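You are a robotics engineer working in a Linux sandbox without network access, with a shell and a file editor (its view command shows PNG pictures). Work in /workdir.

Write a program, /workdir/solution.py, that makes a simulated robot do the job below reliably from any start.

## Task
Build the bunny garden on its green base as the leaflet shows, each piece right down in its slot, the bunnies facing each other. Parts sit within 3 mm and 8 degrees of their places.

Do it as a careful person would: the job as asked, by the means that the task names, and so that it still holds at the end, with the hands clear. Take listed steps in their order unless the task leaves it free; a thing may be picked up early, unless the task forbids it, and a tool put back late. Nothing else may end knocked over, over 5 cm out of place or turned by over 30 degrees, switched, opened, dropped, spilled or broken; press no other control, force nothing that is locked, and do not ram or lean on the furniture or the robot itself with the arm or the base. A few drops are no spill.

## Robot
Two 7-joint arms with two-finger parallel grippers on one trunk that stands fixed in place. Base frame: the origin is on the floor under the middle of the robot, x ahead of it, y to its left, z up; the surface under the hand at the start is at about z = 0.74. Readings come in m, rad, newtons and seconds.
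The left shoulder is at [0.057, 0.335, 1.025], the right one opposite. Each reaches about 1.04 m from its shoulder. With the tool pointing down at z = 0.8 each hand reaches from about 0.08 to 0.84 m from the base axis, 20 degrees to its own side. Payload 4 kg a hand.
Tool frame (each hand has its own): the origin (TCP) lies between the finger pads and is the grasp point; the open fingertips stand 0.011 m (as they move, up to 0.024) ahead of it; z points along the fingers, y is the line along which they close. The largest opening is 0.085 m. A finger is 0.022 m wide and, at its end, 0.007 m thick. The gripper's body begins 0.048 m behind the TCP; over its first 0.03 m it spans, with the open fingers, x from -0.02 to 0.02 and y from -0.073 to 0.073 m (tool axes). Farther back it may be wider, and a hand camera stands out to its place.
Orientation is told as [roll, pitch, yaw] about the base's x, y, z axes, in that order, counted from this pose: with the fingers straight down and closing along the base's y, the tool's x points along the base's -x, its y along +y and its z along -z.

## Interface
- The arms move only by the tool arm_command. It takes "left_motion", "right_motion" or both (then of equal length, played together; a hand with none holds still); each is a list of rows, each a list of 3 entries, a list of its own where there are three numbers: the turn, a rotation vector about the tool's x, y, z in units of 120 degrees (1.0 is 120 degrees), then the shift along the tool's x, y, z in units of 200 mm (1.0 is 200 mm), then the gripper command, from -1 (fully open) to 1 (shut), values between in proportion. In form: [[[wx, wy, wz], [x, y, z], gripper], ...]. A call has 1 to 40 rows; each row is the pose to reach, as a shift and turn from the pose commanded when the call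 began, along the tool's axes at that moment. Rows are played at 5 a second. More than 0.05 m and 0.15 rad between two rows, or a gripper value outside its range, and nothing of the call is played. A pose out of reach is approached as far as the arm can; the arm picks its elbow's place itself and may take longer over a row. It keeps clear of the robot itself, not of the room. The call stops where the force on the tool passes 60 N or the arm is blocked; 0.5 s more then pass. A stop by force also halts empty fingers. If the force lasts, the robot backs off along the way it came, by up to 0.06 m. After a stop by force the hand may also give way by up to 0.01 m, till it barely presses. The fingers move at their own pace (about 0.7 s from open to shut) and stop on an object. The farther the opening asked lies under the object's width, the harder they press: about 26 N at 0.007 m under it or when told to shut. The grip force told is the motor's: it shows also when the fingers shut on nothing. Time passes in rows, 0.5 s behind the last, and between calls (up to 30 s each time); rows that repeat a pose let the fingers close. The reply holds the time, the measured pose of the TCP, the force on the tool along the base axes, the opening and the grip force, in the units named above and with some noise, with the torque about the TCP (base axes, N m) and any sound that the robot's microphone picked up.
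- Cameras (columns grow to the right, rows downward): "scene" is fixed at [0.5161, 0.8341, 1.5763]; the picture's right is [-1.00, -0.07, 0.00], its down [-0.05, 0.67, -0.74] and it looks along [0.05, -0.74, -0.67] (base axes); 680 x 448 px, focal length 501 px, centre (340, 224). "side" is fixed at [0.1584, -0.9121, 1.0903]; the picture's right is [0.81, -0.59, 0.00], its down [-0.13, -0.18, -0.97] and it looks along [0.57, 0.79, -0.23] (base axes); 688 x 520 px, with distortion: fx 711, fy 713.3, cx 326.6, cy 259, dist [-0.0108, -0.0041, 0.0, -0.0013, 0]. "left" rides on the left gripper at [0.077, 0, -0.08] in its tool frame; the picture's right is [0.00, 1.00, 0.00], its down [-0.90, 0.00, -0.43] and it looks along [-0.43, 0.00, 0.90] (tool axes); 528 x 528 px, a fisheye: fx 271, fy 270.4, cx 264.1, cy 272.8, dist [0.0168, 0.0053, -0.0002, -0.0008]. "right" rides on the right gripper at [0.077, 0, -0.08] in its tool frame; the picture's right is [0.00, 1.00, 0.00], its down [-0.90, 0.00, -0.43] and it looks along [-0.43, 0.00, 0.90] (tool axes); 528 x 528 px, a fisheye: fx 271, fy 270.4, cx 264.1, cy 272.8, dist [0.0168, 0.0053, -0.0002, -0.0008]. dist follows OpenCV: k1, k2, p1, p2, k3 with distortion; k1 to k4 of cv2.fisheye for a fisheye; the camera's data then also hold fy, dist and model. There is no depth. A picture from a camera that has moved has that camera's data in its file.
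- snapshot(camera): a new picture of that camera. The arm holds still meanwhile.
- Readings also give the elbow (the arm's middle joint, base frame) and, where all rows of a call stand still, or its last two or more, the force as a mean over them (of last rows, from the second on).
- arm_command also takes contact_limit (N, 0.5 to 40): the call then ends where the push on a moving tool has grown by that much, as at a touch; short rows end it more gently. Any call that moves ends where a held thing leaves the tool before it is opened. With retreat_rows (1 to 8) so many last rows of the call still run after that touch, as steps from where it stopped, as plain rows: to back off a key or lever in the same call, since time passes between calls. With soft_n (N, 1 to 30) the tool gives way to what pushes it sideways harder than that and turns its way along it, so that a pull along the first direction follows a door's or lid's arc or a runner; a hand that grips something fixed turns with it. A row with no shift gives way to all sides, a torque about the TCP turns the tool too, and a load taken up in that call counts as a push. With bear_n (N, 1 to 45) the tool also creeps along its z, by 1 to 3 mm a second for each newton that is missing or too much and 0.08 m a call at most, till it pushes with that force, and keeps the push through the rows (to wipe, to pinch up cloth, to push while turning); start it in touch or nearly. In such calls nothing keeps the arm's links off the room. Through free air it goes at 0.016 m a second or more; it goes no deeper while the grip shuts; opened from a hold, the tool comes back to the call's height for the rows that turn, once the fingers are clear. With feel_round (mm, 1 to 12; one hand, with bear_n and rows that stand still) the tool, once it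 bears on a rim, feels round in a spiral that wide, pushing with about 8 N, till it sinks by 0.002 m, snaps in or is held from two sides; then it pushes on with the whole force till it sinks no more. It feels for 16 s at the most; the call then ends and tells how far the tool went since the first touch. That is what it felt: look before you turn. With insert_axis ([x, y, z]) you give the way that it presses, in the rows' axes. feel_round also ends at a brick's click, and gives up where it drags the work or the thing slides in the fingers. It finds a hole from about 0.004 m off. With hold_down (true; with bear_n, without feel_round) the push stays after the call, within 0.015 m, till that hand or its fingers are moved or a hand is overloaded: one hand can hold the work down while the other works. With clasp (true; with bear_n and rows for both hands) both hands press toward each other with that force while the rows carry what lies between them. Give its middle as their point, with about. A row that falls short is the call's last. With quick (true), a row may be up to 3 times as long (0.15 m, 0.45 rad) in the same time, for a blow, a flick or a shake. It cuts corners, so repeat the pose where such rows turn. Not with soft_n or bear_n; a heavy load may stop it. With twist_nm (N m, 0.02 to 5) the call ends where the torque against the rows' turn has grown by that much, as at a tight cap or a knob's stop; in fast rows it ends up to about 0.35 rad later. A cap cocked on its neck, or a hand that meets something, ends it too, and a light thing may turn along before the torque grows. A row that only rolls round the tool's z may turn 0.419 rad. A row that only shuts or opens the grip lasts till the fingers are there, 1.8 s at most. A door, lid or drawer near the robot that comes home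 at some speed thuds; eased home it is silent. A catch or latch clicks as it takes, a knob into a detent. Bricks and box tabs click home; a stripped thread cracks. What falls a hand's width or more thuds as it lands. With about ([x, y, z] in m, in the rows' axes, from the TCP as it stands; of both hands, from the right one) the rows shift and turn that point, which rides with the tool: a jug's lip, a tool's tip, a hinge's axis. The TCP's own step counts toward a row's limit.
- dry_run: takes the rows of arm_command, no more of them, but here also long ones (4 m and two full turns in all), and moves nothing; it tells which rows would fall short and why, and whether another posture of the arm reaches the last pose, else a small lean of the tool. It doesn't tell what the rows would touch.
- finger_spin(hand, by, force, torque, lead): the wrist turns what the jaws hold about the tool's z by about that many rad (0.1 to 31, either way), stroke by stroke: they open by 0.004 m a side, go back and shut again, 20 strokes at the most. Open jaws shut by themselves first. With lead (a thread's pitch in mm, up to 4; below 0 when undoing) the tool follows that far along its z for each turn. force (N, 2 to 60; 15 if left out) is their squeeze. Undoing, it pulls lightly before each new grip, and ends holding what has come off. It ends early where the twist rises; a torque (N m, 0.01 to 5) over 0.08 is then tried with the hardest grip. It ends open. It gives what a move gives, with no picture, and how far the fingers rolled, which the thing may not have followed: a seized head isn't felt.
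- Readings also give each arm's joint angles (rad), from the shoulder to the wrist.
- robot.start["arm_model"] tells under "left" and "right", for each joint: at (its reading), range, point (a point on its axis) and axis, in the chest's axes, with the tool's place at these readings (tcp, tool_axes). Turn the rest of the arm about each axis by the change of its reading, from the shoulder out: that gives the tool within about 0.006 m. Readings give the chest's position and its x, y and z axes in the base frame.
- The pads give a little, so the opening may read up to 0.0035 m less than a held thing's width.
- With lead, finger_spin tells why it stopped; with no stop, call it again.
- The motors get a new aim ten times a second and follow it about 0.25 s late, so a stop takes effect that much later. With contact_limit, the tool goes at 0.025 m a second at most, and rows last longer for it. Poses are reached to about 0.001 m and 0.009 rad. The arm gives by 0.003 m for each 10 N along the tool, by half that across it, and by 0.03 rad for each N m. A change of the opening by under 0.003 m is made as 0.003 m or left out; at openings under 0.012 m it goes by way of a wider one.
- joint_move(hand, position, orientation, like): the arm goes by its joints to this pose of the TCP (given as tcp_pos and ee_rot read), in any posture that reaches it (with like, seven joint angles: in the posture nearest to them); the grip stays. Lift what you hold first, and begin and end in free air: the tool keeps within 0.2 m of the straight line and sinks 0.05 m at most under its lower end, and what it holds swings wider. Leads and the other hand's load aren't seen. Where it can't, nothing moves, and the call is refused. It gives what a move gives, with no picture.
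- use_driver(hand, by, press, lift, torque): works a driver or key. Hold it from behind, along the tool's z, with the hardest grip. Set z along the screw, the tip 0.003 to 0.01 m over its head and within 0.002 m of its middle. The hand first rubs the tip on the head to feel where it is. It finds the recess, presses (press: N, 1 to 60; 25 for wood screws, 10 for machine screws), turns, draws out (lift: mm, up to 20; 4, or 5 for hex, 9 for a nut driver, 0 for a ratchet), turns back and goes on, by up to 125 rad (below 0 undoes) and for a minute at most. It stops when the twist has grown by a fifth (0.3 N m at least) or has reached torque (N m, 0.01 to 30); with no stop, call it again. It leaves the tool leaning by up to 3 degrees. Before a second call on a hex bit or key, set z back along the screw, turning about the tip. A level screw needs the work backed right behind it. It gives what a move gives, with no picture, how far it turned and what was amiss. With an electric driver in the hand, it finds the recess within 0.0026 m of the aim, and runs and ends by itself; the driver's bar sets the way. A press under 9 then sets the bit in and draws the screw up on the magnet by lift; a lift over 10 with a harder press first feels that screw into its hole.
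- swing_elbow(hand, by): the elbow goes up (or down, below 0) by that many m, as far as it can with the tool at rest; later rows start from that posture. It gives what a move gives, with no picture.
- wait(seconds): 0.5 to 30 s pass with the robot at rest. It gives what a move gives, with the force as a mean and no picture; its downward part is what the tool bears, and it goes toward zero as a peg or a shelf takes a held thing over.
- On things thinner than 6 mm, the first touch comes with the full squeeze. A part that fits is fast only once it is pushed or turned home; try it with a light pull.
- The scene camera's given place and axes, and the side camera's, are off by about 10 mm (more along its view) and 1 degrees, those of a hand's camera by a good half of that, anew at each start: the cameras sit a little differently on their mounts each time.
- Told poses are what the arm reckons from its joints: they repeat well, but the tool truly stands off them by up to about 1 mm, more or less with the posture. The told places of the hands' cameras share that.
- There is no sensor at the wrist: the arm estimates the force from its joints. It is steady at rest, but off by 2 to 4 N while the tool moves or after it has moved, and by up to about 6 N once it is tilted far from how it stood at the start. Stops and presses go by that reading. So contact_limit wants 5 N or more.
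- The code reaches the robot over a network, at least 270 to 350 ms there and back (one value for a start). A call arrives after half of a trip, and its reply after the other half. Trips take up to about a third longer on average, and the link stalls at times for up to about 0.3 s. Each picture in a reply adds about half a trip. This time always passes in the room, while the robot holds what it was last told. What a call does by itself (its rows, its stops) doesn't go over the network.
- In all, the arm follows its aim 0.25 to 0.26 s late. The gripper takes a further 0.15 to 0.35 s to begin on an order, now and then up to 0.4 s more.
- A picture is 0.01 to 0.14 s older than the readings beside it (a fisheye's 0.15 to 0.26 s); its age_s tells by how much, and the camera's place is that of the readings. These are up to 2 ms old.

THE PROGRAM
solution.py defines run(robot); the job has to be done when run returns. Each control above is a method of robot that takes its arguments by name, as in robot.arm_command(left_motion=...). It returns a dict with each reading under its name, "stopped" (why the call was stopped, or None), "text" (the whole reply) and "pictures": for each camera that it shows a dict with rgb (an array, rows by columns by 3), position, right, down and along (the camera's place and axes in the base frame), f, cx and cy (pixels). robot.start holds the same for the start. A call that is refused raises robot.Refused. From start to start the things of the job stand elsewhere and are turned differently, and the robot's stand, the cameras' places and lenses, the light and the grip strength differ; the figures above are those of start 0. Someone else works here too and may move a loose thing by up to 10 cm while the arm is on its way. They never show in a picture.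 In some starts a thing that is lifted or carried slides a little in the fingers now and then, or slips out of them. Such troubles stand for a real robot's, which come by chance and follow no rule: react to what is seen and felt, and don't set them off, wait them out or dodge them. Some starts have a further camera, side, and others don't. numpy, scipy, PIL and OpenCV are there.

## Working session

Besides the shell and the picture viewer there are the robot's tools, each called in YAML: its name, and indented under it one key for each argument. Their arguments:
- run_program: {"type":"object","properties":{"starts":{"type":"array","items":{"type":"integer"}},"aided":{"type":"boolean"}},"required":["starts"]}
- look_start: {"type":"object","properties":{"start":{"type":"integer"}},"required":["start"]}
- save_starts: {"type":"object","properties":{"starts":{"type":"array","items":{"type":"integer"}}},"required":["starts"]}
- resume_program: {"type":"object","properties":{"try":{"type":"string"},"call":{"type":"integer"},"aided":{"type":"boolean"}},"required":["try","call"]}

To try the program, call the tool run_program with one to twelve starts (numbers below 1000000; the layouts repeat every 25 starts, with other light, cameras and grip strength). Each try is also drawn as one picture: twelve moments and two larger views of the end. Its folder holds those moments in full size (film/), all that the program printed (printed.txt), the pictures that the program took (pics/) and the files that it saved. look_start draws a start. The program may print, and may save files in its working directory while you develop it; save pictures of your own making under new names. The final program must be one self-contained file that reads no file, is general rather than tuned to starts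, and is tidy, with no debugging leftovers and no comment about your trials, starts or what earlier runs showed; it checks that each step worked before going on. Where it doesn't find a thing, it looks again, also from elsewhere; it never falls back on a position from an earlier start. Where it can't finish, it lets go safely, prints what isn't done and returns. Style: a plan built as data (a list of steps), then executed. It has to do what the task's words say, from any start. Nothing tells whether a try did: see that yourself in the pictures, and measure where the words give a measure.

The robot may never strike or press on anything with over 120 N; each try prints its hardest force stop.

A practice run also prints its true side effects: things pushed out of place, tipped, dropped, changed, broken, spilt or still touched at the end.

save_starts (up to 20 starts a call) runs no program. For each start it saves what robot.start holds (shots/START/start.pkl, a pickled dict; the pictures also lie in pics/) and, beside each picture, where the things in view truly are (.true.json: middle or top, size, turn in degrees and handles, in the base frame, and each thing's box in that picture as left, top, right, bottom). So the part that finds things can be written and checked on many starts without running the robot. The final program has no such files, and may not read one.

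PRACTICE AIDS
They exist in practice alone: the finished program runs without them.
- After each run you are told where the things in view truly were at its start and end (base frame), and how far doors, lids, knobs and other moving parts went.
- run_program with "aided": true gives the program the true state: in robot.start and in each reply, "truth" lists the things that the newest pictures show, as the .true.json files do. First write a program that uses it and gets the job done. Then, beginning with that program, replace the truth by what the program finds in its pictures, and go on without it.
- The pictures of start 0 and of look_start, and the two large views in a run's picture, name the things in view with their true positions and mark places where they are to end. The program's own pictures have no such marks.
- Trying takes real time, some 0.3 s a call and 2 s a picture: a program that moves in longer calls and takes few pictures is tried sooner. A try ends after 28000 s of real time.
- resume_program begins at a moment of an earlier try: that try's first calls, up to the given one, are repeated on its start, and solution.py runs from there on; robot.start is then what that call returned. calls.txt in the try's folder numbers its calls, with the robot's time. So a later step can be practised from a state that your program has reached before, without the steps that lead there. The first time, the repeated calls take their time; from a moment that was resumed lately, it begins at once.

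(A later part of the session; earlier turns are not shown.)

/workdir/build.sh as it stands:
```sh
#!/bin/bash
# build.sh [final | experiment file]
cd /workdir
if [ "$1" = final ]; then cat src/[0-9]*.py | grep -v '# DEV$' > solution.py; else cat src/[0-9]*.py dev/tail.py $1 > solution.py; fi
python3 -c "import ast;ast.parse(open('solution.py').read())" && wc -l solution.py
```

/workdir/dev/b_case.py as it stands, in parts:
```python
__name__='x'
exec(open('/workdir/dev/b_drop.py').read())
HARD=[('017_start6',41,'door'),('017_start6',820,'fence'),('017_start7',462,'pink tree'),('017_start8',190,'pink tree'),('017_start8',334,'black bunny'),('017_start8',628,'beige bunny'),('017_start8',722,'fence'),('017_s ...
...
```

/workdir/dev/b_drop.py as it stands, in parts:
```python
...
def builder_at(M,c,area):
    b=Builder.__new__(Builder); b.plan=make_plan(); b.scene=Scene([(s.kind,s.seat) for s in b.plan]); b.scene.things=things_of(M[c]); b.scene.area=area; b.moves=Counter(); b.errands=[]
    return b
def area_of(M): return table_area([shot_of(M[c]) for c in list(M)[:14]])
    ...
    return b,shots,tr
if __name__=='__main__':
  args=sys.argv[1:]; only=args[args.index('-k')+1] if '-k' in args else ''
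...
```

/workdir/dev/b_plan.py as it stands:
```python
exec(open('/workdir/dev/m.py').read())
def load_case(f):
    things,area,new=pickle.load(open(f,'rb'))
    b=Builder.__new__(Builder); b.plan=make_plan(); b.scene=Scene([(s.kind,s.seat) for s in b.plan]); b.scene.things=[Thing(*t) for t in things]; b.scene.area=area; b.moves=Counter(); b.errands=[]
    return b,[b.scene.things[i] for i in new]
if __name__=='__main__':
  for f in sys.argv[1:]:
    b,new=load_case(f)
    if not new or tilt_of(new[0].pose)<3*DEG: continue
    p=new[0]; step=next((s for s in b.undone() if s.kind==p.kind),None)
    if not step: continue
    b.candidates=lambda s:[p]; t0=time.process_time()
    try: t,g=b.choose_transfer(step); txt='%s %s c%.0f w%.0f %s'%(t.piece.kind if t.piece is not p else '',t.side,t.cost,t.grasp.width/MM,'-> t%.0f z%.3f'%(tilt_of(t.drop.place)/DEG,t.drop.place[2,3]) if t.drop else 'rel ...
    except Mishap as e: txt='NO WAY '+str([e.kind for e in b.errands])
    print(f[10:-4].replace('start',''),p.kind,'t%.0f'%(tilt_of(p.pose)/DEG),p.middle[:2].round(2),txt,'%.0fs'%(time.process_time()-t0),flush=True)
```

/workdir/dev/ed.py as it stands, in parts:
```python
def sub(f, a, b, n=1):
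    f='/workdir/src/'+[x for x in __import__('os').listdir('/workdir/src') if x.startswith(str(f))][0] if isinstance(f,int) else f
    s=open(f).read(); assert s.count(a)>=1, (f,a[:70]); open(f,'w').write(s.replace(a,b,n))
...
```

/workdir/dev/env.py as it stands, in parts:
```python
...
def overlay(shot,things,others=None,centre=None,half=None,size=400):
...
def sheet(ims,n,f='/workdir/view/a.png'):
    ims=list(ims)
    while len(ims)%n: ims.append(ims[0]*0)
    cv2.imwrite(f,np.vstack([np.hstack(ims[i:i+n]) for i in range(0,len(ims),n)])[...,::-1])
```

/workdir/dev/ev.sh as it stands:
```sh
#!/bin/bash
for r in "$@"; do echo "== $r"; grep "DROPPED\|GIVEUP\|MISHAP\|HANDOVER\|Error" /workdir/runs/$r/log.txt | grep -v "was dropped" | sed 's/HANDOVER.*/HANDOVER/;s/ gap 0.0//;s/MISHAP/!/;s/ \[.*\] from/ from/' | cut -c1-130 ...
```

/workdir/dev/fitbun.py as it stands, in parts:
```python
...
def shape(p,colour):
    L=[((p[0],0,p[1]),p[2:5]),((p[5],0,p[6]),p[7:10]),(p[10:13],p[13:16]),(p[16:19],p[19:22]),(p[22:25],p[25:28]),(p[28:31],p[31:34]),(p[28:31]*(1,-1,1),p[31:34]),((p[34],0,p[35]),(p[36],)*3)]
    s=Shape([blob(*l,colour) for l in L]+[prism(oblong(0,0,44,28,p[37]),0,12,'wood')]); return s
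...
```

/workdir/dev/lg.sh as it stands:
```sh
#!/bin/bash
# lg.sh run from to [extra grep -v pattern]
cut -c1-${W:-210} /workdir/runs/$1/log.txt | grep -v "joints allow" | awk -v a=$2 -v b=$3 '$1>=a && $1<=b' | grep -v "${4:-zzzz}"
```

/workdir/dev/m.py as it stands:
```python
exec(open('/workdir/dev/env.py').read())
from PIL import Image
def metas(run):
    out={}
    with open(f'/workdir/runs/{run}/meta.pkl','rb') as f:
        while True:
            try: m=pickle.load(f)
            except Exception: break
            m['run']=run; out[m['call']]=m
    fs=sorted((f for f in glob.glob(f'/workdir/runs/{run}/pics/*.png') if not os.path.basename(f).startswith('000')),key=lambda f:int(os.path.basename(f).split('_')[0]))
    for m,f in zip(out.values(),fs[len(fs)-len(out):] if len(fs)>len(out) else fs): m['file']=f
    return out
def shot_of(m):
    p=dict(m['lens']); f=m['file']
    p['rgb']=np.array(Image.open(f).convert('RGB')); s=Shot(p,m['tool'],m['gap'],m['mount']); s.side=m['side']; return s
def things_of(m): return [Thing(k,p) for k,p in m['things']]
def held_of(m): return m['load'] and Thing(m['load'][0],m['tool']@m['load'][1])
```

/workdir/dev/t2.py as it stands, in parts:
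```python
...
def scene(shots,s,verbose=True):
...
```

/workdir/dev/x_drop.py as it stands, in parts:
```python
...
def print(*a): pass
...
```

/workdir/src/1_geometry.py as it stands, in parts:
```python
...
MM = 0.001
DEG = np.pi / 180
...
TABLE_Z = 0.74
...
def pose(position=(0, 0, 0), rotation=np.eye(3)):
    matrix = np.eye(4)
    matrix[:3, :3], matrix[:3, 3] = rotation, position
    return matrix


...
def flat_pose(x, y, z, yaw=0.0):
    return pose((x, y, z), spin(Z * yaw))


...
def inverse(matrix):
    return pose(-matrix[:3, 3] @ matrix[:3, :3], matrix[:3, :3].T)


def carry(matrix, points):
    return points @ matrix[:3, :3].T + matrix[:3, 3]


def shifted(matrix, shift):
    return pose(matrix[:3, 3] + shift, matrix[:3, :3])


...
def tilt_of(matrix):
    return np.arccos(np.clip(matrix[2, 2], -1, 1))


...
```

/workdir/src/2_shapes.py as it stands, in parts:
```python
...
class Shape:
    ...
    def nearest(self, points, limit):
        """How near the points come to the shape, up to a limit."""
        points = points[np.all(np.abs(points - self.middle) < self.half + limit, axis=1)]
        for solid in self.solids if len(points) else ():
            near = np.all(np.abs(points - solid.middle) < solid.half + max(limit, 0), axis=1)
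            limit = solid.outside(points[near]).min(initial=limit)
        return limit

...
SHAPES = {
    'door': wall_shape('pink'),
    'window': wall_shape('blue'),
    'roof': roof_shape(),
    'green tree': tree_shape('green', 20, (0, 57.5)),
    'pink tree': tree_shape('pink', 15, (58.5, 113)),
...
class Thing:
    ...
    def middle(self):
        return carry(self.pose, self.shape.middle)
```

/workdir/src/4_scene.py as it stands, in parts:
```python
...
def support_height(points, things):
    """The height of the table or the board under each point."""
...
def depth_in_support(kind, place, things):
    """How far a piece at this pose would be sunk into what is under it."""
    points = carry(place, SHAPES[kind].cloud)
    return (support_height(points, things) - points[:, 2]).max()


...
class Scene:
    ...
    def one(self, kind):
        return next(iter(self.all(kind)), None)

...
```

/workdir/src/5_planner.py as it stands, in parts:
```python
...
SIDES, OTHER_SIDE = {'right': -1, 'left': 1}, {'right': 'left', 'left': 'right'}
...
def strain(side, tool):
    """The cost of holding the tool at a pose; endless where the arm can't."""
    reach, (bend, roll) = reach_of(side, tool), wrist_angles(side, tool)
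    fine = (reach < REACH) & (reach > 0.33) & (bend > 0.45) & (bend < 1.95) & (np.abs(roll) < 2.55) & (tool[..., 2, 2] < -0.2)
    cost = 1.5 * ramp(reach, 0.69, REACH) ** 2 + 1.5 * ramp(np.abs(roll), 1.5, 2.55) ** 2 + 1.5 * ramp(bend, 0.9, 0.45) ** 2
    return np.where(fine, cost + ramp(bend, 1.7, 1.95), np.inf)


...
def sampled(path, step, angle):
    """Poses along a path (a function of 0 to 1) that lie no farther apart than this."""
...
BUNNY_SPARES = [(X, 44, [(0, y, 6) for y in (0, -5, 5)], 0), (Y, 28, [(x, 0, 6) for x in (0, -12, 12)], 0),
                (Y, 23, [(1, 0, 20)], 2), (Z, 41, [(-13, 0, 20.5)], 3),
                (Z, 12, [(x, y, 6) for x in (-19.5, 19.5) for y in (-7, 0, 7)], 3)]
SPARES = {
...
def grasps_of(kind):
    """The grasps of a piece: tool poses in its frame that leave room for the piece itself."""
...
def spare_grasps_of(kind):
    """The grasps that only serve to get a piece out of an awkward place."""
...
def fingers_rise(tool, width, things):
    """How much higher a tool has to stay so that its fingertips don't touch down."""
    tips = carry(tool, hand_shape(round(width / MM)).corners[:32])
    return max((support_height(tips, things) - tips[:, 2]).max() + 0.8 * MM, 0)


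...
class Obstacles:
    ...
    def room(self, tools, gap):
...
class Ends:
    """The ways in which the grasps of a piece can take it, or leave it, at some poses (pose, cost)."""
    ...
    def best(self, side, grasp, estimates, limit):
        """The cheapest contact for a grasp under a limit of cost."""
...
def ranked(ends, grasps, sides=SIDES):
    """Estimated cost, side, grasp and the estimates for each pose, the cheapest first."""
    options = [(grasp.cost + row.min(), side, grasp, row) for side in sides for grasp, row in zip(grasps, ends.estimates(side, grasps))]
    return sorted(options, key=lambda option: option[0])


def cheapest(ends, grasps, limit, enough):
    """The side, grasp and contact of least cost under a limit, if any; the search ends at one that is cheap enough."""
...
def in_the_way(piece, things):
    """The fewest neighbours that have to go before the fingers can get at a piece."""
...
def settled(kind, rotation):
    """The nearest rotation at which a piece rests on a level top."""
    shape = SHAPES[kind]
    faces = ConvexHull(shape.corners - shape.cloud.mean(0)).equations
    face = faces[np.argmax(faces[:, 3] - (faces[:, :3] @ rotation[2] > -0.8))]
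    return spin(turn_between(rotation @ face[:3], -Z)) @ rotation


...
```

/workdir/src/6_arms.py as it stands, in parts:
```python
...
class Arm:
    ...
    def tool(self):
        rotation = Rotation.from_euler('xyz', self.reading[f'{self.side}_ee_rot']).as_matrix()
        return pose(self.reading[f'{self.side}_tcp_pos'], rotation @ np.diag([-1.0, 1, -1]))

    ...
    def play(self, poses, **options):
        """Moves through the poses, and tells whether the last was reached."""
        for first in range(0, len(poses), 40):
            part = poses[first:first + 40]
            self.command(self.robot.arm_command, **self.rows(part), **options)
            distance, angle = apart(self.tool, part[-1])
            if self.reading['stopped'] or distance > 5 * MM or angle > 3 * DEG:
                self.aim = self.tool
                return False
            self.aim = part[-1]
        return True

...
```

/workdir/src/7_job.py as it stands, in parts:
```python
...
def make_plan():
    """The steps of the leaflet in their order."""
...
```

```bash
cd /workdir && cat dev/env.py; cat > /tmp/v.py <<'E'
exec(open('/workdir/dev/m.py').read())
M=metas('019_start22'); cs=[c for c in M if c>333][:4]
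th=things_of(M[cs[0]]); p=[t for t in th if t.kind=='black bunny'][0]
print(p.pose.round(3), (inverse([t for t in th if t.kind=='base'][0].pose)@p.pose).round(3))
sheet([overlay(shot_of(M[c]),[p],th,p.middle,0.07,450) for c in cs],2)
E
python3 /tmp/v.py
```

```text
import glob,pickle,json,sys,time,os
os.environ.setdefault('OMP_NUM_THREADS','1'); os.environ.setdefault('OPENBLAS_NUM_THREADS','1')
for f in sorted(glob.glob('/workdir/src/[0-9]*.py')): exec(compile(open(f).read(),f,'exec'))
exec(open('/workdir/dev/tail.py').read())
np.set_printoptions(precision=3,suppress=True,linewidth=170)
def oldshot(p,mount=np.eye(4)):
    h=p['cam']; r=p['read']
    T=pose(r[h+'_tcp_pos'],Rotation.from_euler('xyz',r[h+'_ee_rot']).as_matrix()@np.diag([-1.,1,-1]))
    s=Shot(p,T,r[h+'_finger_gap'],mount); s.side=h; return s
NAMES={'garden base':'base','picket fence':'fence','hutch door wall':'door','hutch window wall':'window','hutch roof':'roof','green tree half':'green tree','pink tree half':'pink tree','wooden carrot':'carrot','black garden bunny':'black bunny','beige garden bunny':'beige bunny'}
def truth(s):
    th={}
    for f in sorted(glob.glob(f'/workdir/shots/{s%25}/pics/*.true.json')):
        for t in json.load(open(f))['things']: th[(t['name'],tuple(t['centre']))]=t
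    out=[]
    for t in th.values():
        k=NAMES[t['name']]; R=spin(Z*t['yaw']*DEG)@spin((Y if k in('carrot','roof') else X)*t['tilt']*DEG)
        o=Thing(k,pose(np.array(t['centre'])-R@SHAPES[k].middle,R)); o.tilt=t['tilt']; out.append(o)
    return out
def overlay(shot,things,others=None,centre=None,half=None,size=400):
    rgb=np.asarray(shot.lens['rgb']); rgb=(255*(rgb/255.)**.8).astype(np.uint8)
    c=np.array([264,264.]) if centre is None else shot.project(np.array(centre))
    hp=264 if half is None else half/np.linalg.norm(np.array(centre)-shot.camera[:3,3])*271
    k=size/2/hp; M=np.array([[k,0,size/2-k*c[0]],[0,k,size/2-k*c[1]]]); im=cv2.warpAffine(rgb,M,(size,size),flags=cv2.INTER_CUBIC)
    for t in things:
        for o in outlines_of(t,[shot],things if others is None else others):
            d,cl=o.offsets(2)
            for p,q,dd in zip(o.pixels,cl,d):
                u=M@np.r_[p,1]; cv2.circle(im,(int(u[0]*16),int(u[1]*16)),16,(0,255,255) if q>.4 and abs(dd)<1.2 else (255,0,0),-1,cv2.LINE_AA,4)
    return im
def sheet(ims,n,f='/workdir/view/a.png'):
    ims=list(ims)
    while len(ims)%n: ims.append(ims[0]*0)
    cv2.imwrite(f,np.vstack([np.hstack(ims[i:i+n]) for i in range(0,len(ims),n)])[...,::-1])
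[[-0.812 -0.399 -0.426  0.65 ]
 [ 0.426  0.096 -0.9    0.032]
 [ 0.4   -0.912  0.092  0.771]
 [ 0.     0.     0.     1.   ]] [[-0.43  -0.099  0.897 -0.049]
 [-0.81  -0.397 -0.432 -0.032]
 [ 0.399 -0.912  0.091  0.031]
 [ 0.     0.     0.     1.   ]]
```

View /workdir/view/a.png

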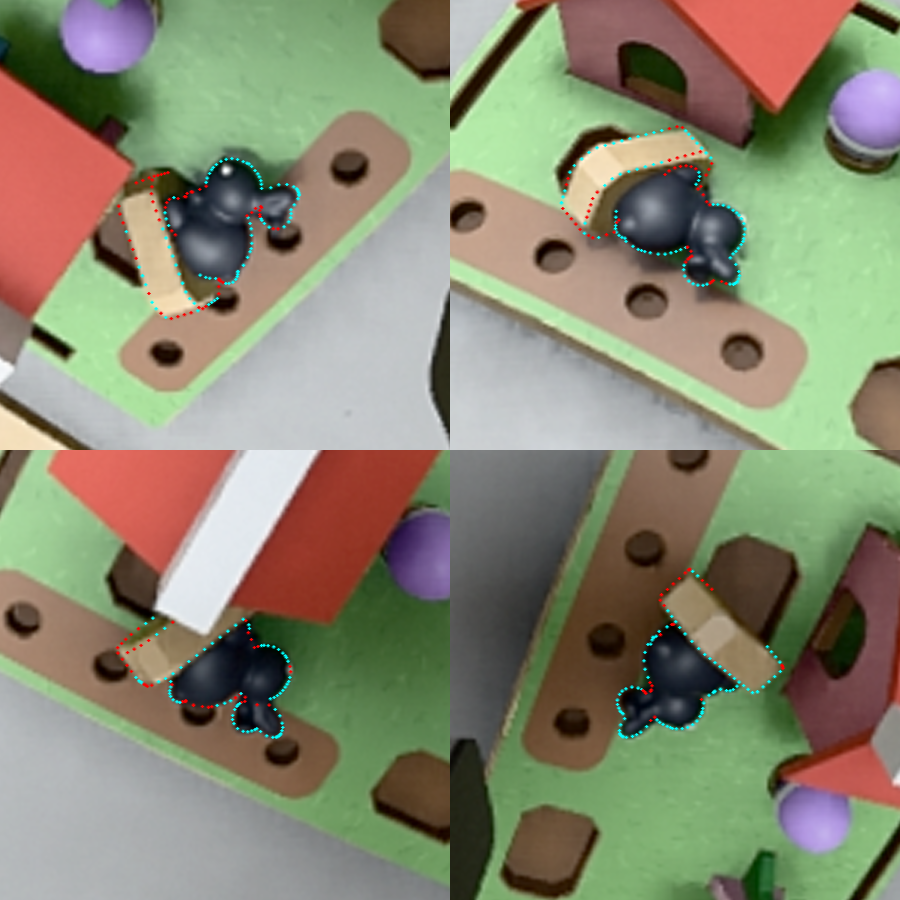

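```bash
cd /workdir && cat > /tmp/v.py <<'E'
exec(open('/workdir/dev/b_drop.py').read().split("if __name__")[0])
M=metas('019_start22'); cs=[c for c in M if c>333][:4]
area=area_of(M); b=builder_at(M,cs[0],area); p=b.scene.one('black bunny')
pickle.dump(([(t.kind,t.pose) for t in b.scene.things],area,[b.scene.things.index(p)]),open('/tmp/case_019_start22_333.pkl','wb'))
others=[t for t in b.scene.things if t is not p]
print(b.scene.one('base').pose.round(3))
ends=Ends(p.kind,[(p.pose,0)],others,False)
n=0
for est,side,g,row in ranked(ends,grasps_of(p.kind)+spare_grasps_of(p.kind)):
    if est>30: break
    c=ends.best(side,g,row,30)
    if c: n+=1; print(side,round(est,1),round(c.cost+g.cost,1),g.width,(g.tool[:3,3]/MM).round(),g.tool[:3,2].round(2))
print(n)
print([t.kind for t in in_the_way(p,b.scene.things)])
E
python3 /tmp/v.py | tail -30; ls /tmp/case_* | wc -l
```

```text
[[ 0.007  1.     0.001  0.682]
 [-1.     0.007  0.001 -0.016]
 [ 0.001 -0.001  1.     0.74 ]
 [ 0.     0.     0.     1.   ]]
0
[]
56
```

```bash
cd /workdir && dev/ev.sh 019_start16 019_start17 019_start18 019_start19 019_start21
```

```text
== 019_start16
 39 ! door wall the beige bunny is not where it was; 134 DROPPED green tree from 69; 215 DROPPED black bunny from 82; 234 DROPPED black bunny from 140; 291 DROPPED beige bunny from 23 gap 17.6; 312 DROPPED beige bunny from 83; 522 DROPPED carrot from 44; 707 ! carrot 4 no carrot was found x12; 1008 GIVEUP ['carrot 4'];
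== 019_start17
 69 DROPPED door from 45; 87 HANDOVER; 157 DROPPED roof from 59; 247 DROPPED pink tree from 129; 445 ! black bunny the green tree is not where it was; 483 ! black bunny no black bunny was found; 584 DROPPED black bunny from 217 gap 40.0; 667 DROPPED beige bunny from 29 gap 44.0; 688 DROPPED beige bunny from 34; 701 ! beige bunny the beige bunny is not where it was; 720 ! beige bunny the beige bunny does not lie in the fingers as it should; 764 ! beige bunny the beige bunny is not where it was; 847 DROPPED fence from 82; 899 DROPPED fence from 43 x2; 994 DROPPED carrot from 28 gap 16.6; 1019 DROPPED carrot from 78; 1152 GIVEUP [];
== 019_start18
 48 DROPPED door from 20 gap 5.9; 68 DROPPED window from 23 gap 5.9; 88 ! window wall the window slipped out of the fingers; 106 HANDOVER; 196 DROPPED pink tree from 45; 214 HANDOVER; 293 DROPPED black bunny from 127; 312 DROPPED black bunny from 138; 412 DROPPED beige bunny from 23 gap 17.8; 432 DROPPED beige bunny from 34; 803 GIVEUP [];
== 019_start19
 76 DROPPED door from 26 gap 6.0; 97 DROPPED window from 120; 114 HANDOVER; 191 DROPPED green tree from 19 gap 6.0; 212 DROPPED pink tree from 45; 229 HANDOVER; 284 ! egg the robot refused a move: row 2 steps farther than a row can; nothing moved; 338 DROPPED black bunny from 100; 413 DROPPED beige bunny from 104; 431 DROPPED beige bunny from 30; 432 ! looking the robot refused a move: row 1 steps farther than a row can; nothing moved; 539 DROPPED fence from 135; 562 DROPPED fence from 98; 683 DROPPED carrot from 86; 759 GIVEUP [];
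== 019_start21
 64 DROPPED window from 38; 82 HANDOVER; 244 DROPPED black bunny from 140; 268 DROPPED black bunny from 15; 322 DROPPED beige bunny from 40; 335 ! beige bunny the beige bunny is not where it was; 496 DROPPED carrot from 49; 528 ! carrot 1 a hand met something on its way down; 631 DROPPED carrot from 33; 680 GIVEUP [];
```

```bash
cd /workdir && cat > /tmp/v.py <<'E'
exec(open('/workdir/dev/b_plan.py').read().split("if __name__")[0])
b,(p,)=load_case('/tmp/case_019_start22_333.pkl')
others=[t for t in b.scene.things if t is not p]
ends=Ends(p.kind,[(p.pose,0)],others,False)
C=Counter()
for g in spare_grasps_of(p.kind):
    tool=p.pose@g.tool; s=min(strain(sd,tool) for sd in SIDES)
    why='strain' if s==np.inf else 'rise' if fingers_rise(tool,g.width,others)>1.7*MM else 'room%d'%max(ends.obstacles.room(tool[None],g.width+7*MM)/MM,-3)
    C[round(g.width/MM),why]+=1
print(sorted(C.items()))
E
python3 /tmp/v.py | tail -30; dev/lg.sh 019_start19 278 290 | cut -c1-230;  dev/lg.sh 019_start19 425 434 | cut -c1-230
```

```text
[((12, 'strain'), 68), ((23, 'rise'), 18), ((23, 'strain'), 30), ((28, 'rise'), 432), ((28, 'strain'), 864), ((41, 'rise'), 1), ((41, 'strain'), 83), ((44, 'rise'), 256), ((44, 'room-1'), 2), ((44, 'room-2'), 3), ((44, 'room-3'), 3), ((44, 'room0'), 2), ((44, 'strain'), 1030)]
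 278   609 DROP egg 5.8 at [0.608 0.472 0.74 ] tilt 0 open 35 back
 284   662 MISHAP egg the robot refused a move: row 2 steps farther than a row can; nothing moved
 426  1024    seen 0.25 335 [ 0.8 -0.2 -0.1] [-0.2  1.1 -0.6] | vs truth [ 1.2 -1.2 -0.2] y1 t104/104
 429  1030    grip 44.0 [-0.3  0.1  0.4]
 431  1035 DROPPED beige bunny [ 0.639 -0.206] from 30 gap 0.0
 431  1035 MISHAP beige bunny the beige bunny was dropped
 432  1036    ~ right ['stopped in row 3 (right hand): the held thing left the tool; the commanded pose is now the measured one']
 432  1036    ~ short right [ -0.7   0.4 -62.3] 0.5 [0.412, 1.096, 0.642, 0.838, -0.538, 1.587, 0.278] [1.69 0.1 ] 0.691
 432  1036 MISHAP looking the robot refused a move: row 1 steps farther than a row can; nothing moved
```

```bash
cd /workdir && cat dev/ed.py && cat > dev/b_rand.py <<'E'
"""b_rand.py kind n [seed]: random lying poses on the base; is there a pick?"""
exec(open('/workdir/dev/b_plan.py').read().split("if __name__")[0])
kind,n=sys.argv[1],int(sys.argv[2]); rng=np.random.default_rng(int(sys.argv[3]) if len(sys.argv)>3 else 0)
plan=make_plan(); k=max(i for i,s in enumerate(plan) if s.kind==kind); out=[]
while len(out)<n:
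    base=Thing('base',flat_pose(rng.uniform(.6,.72),rng.uniform(-.05,.05),TABLE_Z,rng.uniform(0,6.28)))
    things=[base]+[Thing(s.kind,base.pose@s.seat) for s in plan[:k]]
    R=settled(kind,Rotation.random(None,rng).as_matrix())
    if R[2,2]>.9: continue
    p=Thing(kind,pose((base.pose@plan[k].seat)[:3,3]+np.r_[rng.normal(0,.03,2),0]-R@SHAPES[kind].middle,R))
    if support_height(p.middle[None],[base])[0]==TABLE_Z: continue
    p.pose=shifted(p.pose,depth_in_support(kind,p.pose,things)*Z)
    if any(t.shape.nearest(carry(inverse(t.pose)@p.pose,p.shape.cloud),2*MM)<MM for t in things[1:]): continue
    best=cheapest(Ends(kind,[(p.pose,0)],things,False),grasps_of(kind)+spare_grasps_of(kind),20,5)
    if best: out.append('w%.0f/%.0f'%(best[1].width/MM,best[1].cost+best[2].cost))
    else: out.append('NONE(t%.0f %s %s)'%(tilt_of(p.pose)/DEG,(carry(inverse(base.pose),p.middle)[:2]/MM).round(),[t.kind for t in in_the_way(p,things+[p])]))
print(' '.join(out))
E
time python3 dev/b_rand.py "black bunny" 40
```

```text
def sub(f, a, b, n=1):
    f='/workdir/src/'+[x for x in __import__('os').listdir('/workdir/src') if x.startswith(str(f))][0] if isinstance(f,int) else f
    s=open(f).read(); assert s.count(a)>=1, (f,a[:70]); open(f,'w').write(s.replace(a,b,n))
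def between(f, a, b, new):
    f='/workdir/src/'+[x for x in __import__('os').listdir('/workdir/src') if x.startswith(str(f))][0] if isinstance(f,int) else f
    s=open(f).read(); i=s.index(a); j=s.index(b,i) if b else len(s); open(f,'w').write(s[:i]+new+s[j:])
w44/3 w12/6 w44/5 w44/2 w44/4 w44/10 w44/3 NONE(t116 [-19. -28.] ['egg']) w28/4 w44/0 w44/5 w44/0 w28/4 w44/0 w28/4 w12/5 w28/4 w28/0 w44/1 w44/3 w28/1 w44/4 w44/1 w44/2 w44/1 w44/3 w41/5 w44/4 w28/3 w28/4 w44/1 w41/5 w44/3 w44/0 w44/0 w44/1 w44/1 w44/5 w12/5 w28/4
real	0m5.832s
user	0m5.767s
sys	0m0.064s
```

```bash
cd /workdir && cat > /tmp/e.py <<'E'
exec(open('/workdir/dev/ed.py').read())
sub(5,"(Y, 23, [(1, 0, 20)], 2), (Z, 41, [(-13, 0, 20.5)], 3),\n","(Y, 23, [(1, 0, 20)], 2), (Z, 41, [(-13, 0, 20.5)], 3), (Z, 52, [(-2, 0, 26)], 4), (X, 37, [(-0.7, 0, 27)], 7),\n")
sub(6,'''        """Moves through the poses, and tells whether the last was reached."""
''','''        """Moves through the poses, and tells whether the last was reached."""
        poses = [step for ends in zip([self.aim, *poses], poses) for step in sampled(partial(blend, *ends), 0.048, 0.145)]
''')
E
python3 /tmp/e.py; time python3 dev/b_rand.py "black bunny" 150 1 | tr ' ' '\n' | cut -d/ -f1 | sort | uniq -c | tr '\n' ' '; python3 dev/b_plan.py /tmp/case_019_start22_333.pkl;  python3 dev/b_rand.py carrot 60; python3 dev/b_rand.py egg 40; python3 dev/b_rand.py roof 20
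```

```text
      2 'pink       4 'roof'])       1 -32.]       1 -35.]       1 -37.]       1 -44.]       1 -45.]       1 -53.]       1 -69.]       2 NONE(t103       3 NONE(t104       1 NONE(t120       1 NONE(t97       4 ['door',       2 ['green       1 ['roof'])       1 [-17.       1 [-37.       1 [-41.       1 [-42.       1 [-59.       1 [-67.       1 [-76.       2 tree',       2 tree'])      24 w12       1 w23      49 w28       1 w37       3 w41      59 w44       6 w52 019_22_333 black bunny t85 [0.64 0.01]  right c20 w52 -> t103 z0.756 13s
w58/6 w58/4 NONE(t45 [ -8. -37.] ['carrot']) w18/5 w18/7 w58/4 w18/4 w58/8 w18/5 w18/4 NONE(t81 [-12. -27.] ['black bunny']) NONE(t45 [ -3. -62.] ['carrot']) NONE(t45 [ 70. -26.] ['beige bunny']) w10/6 NONE(t90 [37. 49.] ['green tree', 'fence']) w18/5 w10/4 w18/2 w10/4 w18/5 NONE(t90 [ 25. -24.] ['egg', 'beige bunny']) w18/5 NONE(t81 [36. -9.] ['pink tree']) w18/5 NONE(t90 [ -3. -39.] ['carrot']) w18/3 w58/5 w58/5 w18/5 w58/5 NONE(t81 [ -2. -54.] ['carrot']) w18/7 w18/2 w18/3 w18/5 w18/5 NONE(t90 [-13.  34.] ['window', 'roof', 'egg']) NONE(t90 [29.  3.] ['green tree', 'egg']) w18/5 w18/5 w58/4 w58/4 w18/2 w58/6 w18/7 w10/6 NONE(t101 [  9. -27.] ['carrot']) w18/6 NONE(t90 [17. -2.] ['egg']) w58/5 w18/3 w18/7 w18/6 w10/5 NONE(t90 [45. -5.] ['pink tree', 'beige bunny', 'fence']) NONE(t90 [71. -8.] ['fence']) w10/4 w18/5 w58/5 w18/5
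w26/1 NONE(t85 [-10.  12.] ['window', 'roof']) w46/5 NONE(t101 [-6. 20.] ['window', 'roof']) NONE(t85 [24. 38.] ['pink tree']) NONE(t85 [-8.  7.] ['green tree', 'pink tree']) NONE(t85 [ 55. -18.] ['pink tree']) w26/5 w26/5 w26/6 w26/4 w46/6 NONE(t85 [ 8. 34.] ['roof']) NONE(t85 [33. -8.] ['pink tree']) w46/4 NONE(t85 [12. 32.] ['roof']) w26/2 NONE(t85 [33.  7.] ['pink tree']) w26/5 w26/5 NONE(t85 [-7. 13.] ['window', 'roof']) NONE(t85 [-7. 26.] ['roof']) NONE(t85 [ 2. 37.] ['green tree', 'pink tree']) NONE(t129 [ 39. -13.] ['green tree', 'pink tree']) w26/5 NONE(t85 [-7. 63.] ['green tree']) NONE(t85 [28. 50.] ['green tree']) NONE(t112 [30. 17.] ['green tree', 'pink tree']) NONE(t112 [21.  5.] ['green tree']) NONE(t85 [ 7. 40.] ['green tree', 'pink tree']) NONE(t101 [30. 61.] ['green tree', 'pink tree']) NONE(t85 [-3. 18.] ['roof']) NONE(t85 [  8. -19.] ['green tree']) NONE(t85 [-4. 20.] ['window', 'roof']) NONE(t85 [4. 4.] ['roof']) NONE(t85 [-1.  2.] ['roof']) w26/3 NONE(t85 [29. 10.] ['green tree']) NONE(t85 [-12.  34.] ['window', 'roof']) NONE(t85 [35. 51.] ['pink tree'])
w12/0 NONE(t90 [-109.  -14.] ['door']) w66/1 w12/0 w66/2 NONE(t90 [-51.  82.] ['window']) w66/1 w12/1 w12/4 w66/1 w12/0 w66/1 w12/4 w12/2 w66/1 w66/1 w66/5 w12/0 w66/2 w12/4
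real	0m15.547s
user	0m15.464s
sys	0m0.086s
```

```bash
cd /workdir && ./build.sh && df -h /workdir | tail -1 && du -sh runs
```

```text
2533 solution.py
/dev/vda        252G  5.3G   76G   7% /
3.7G	runs
```

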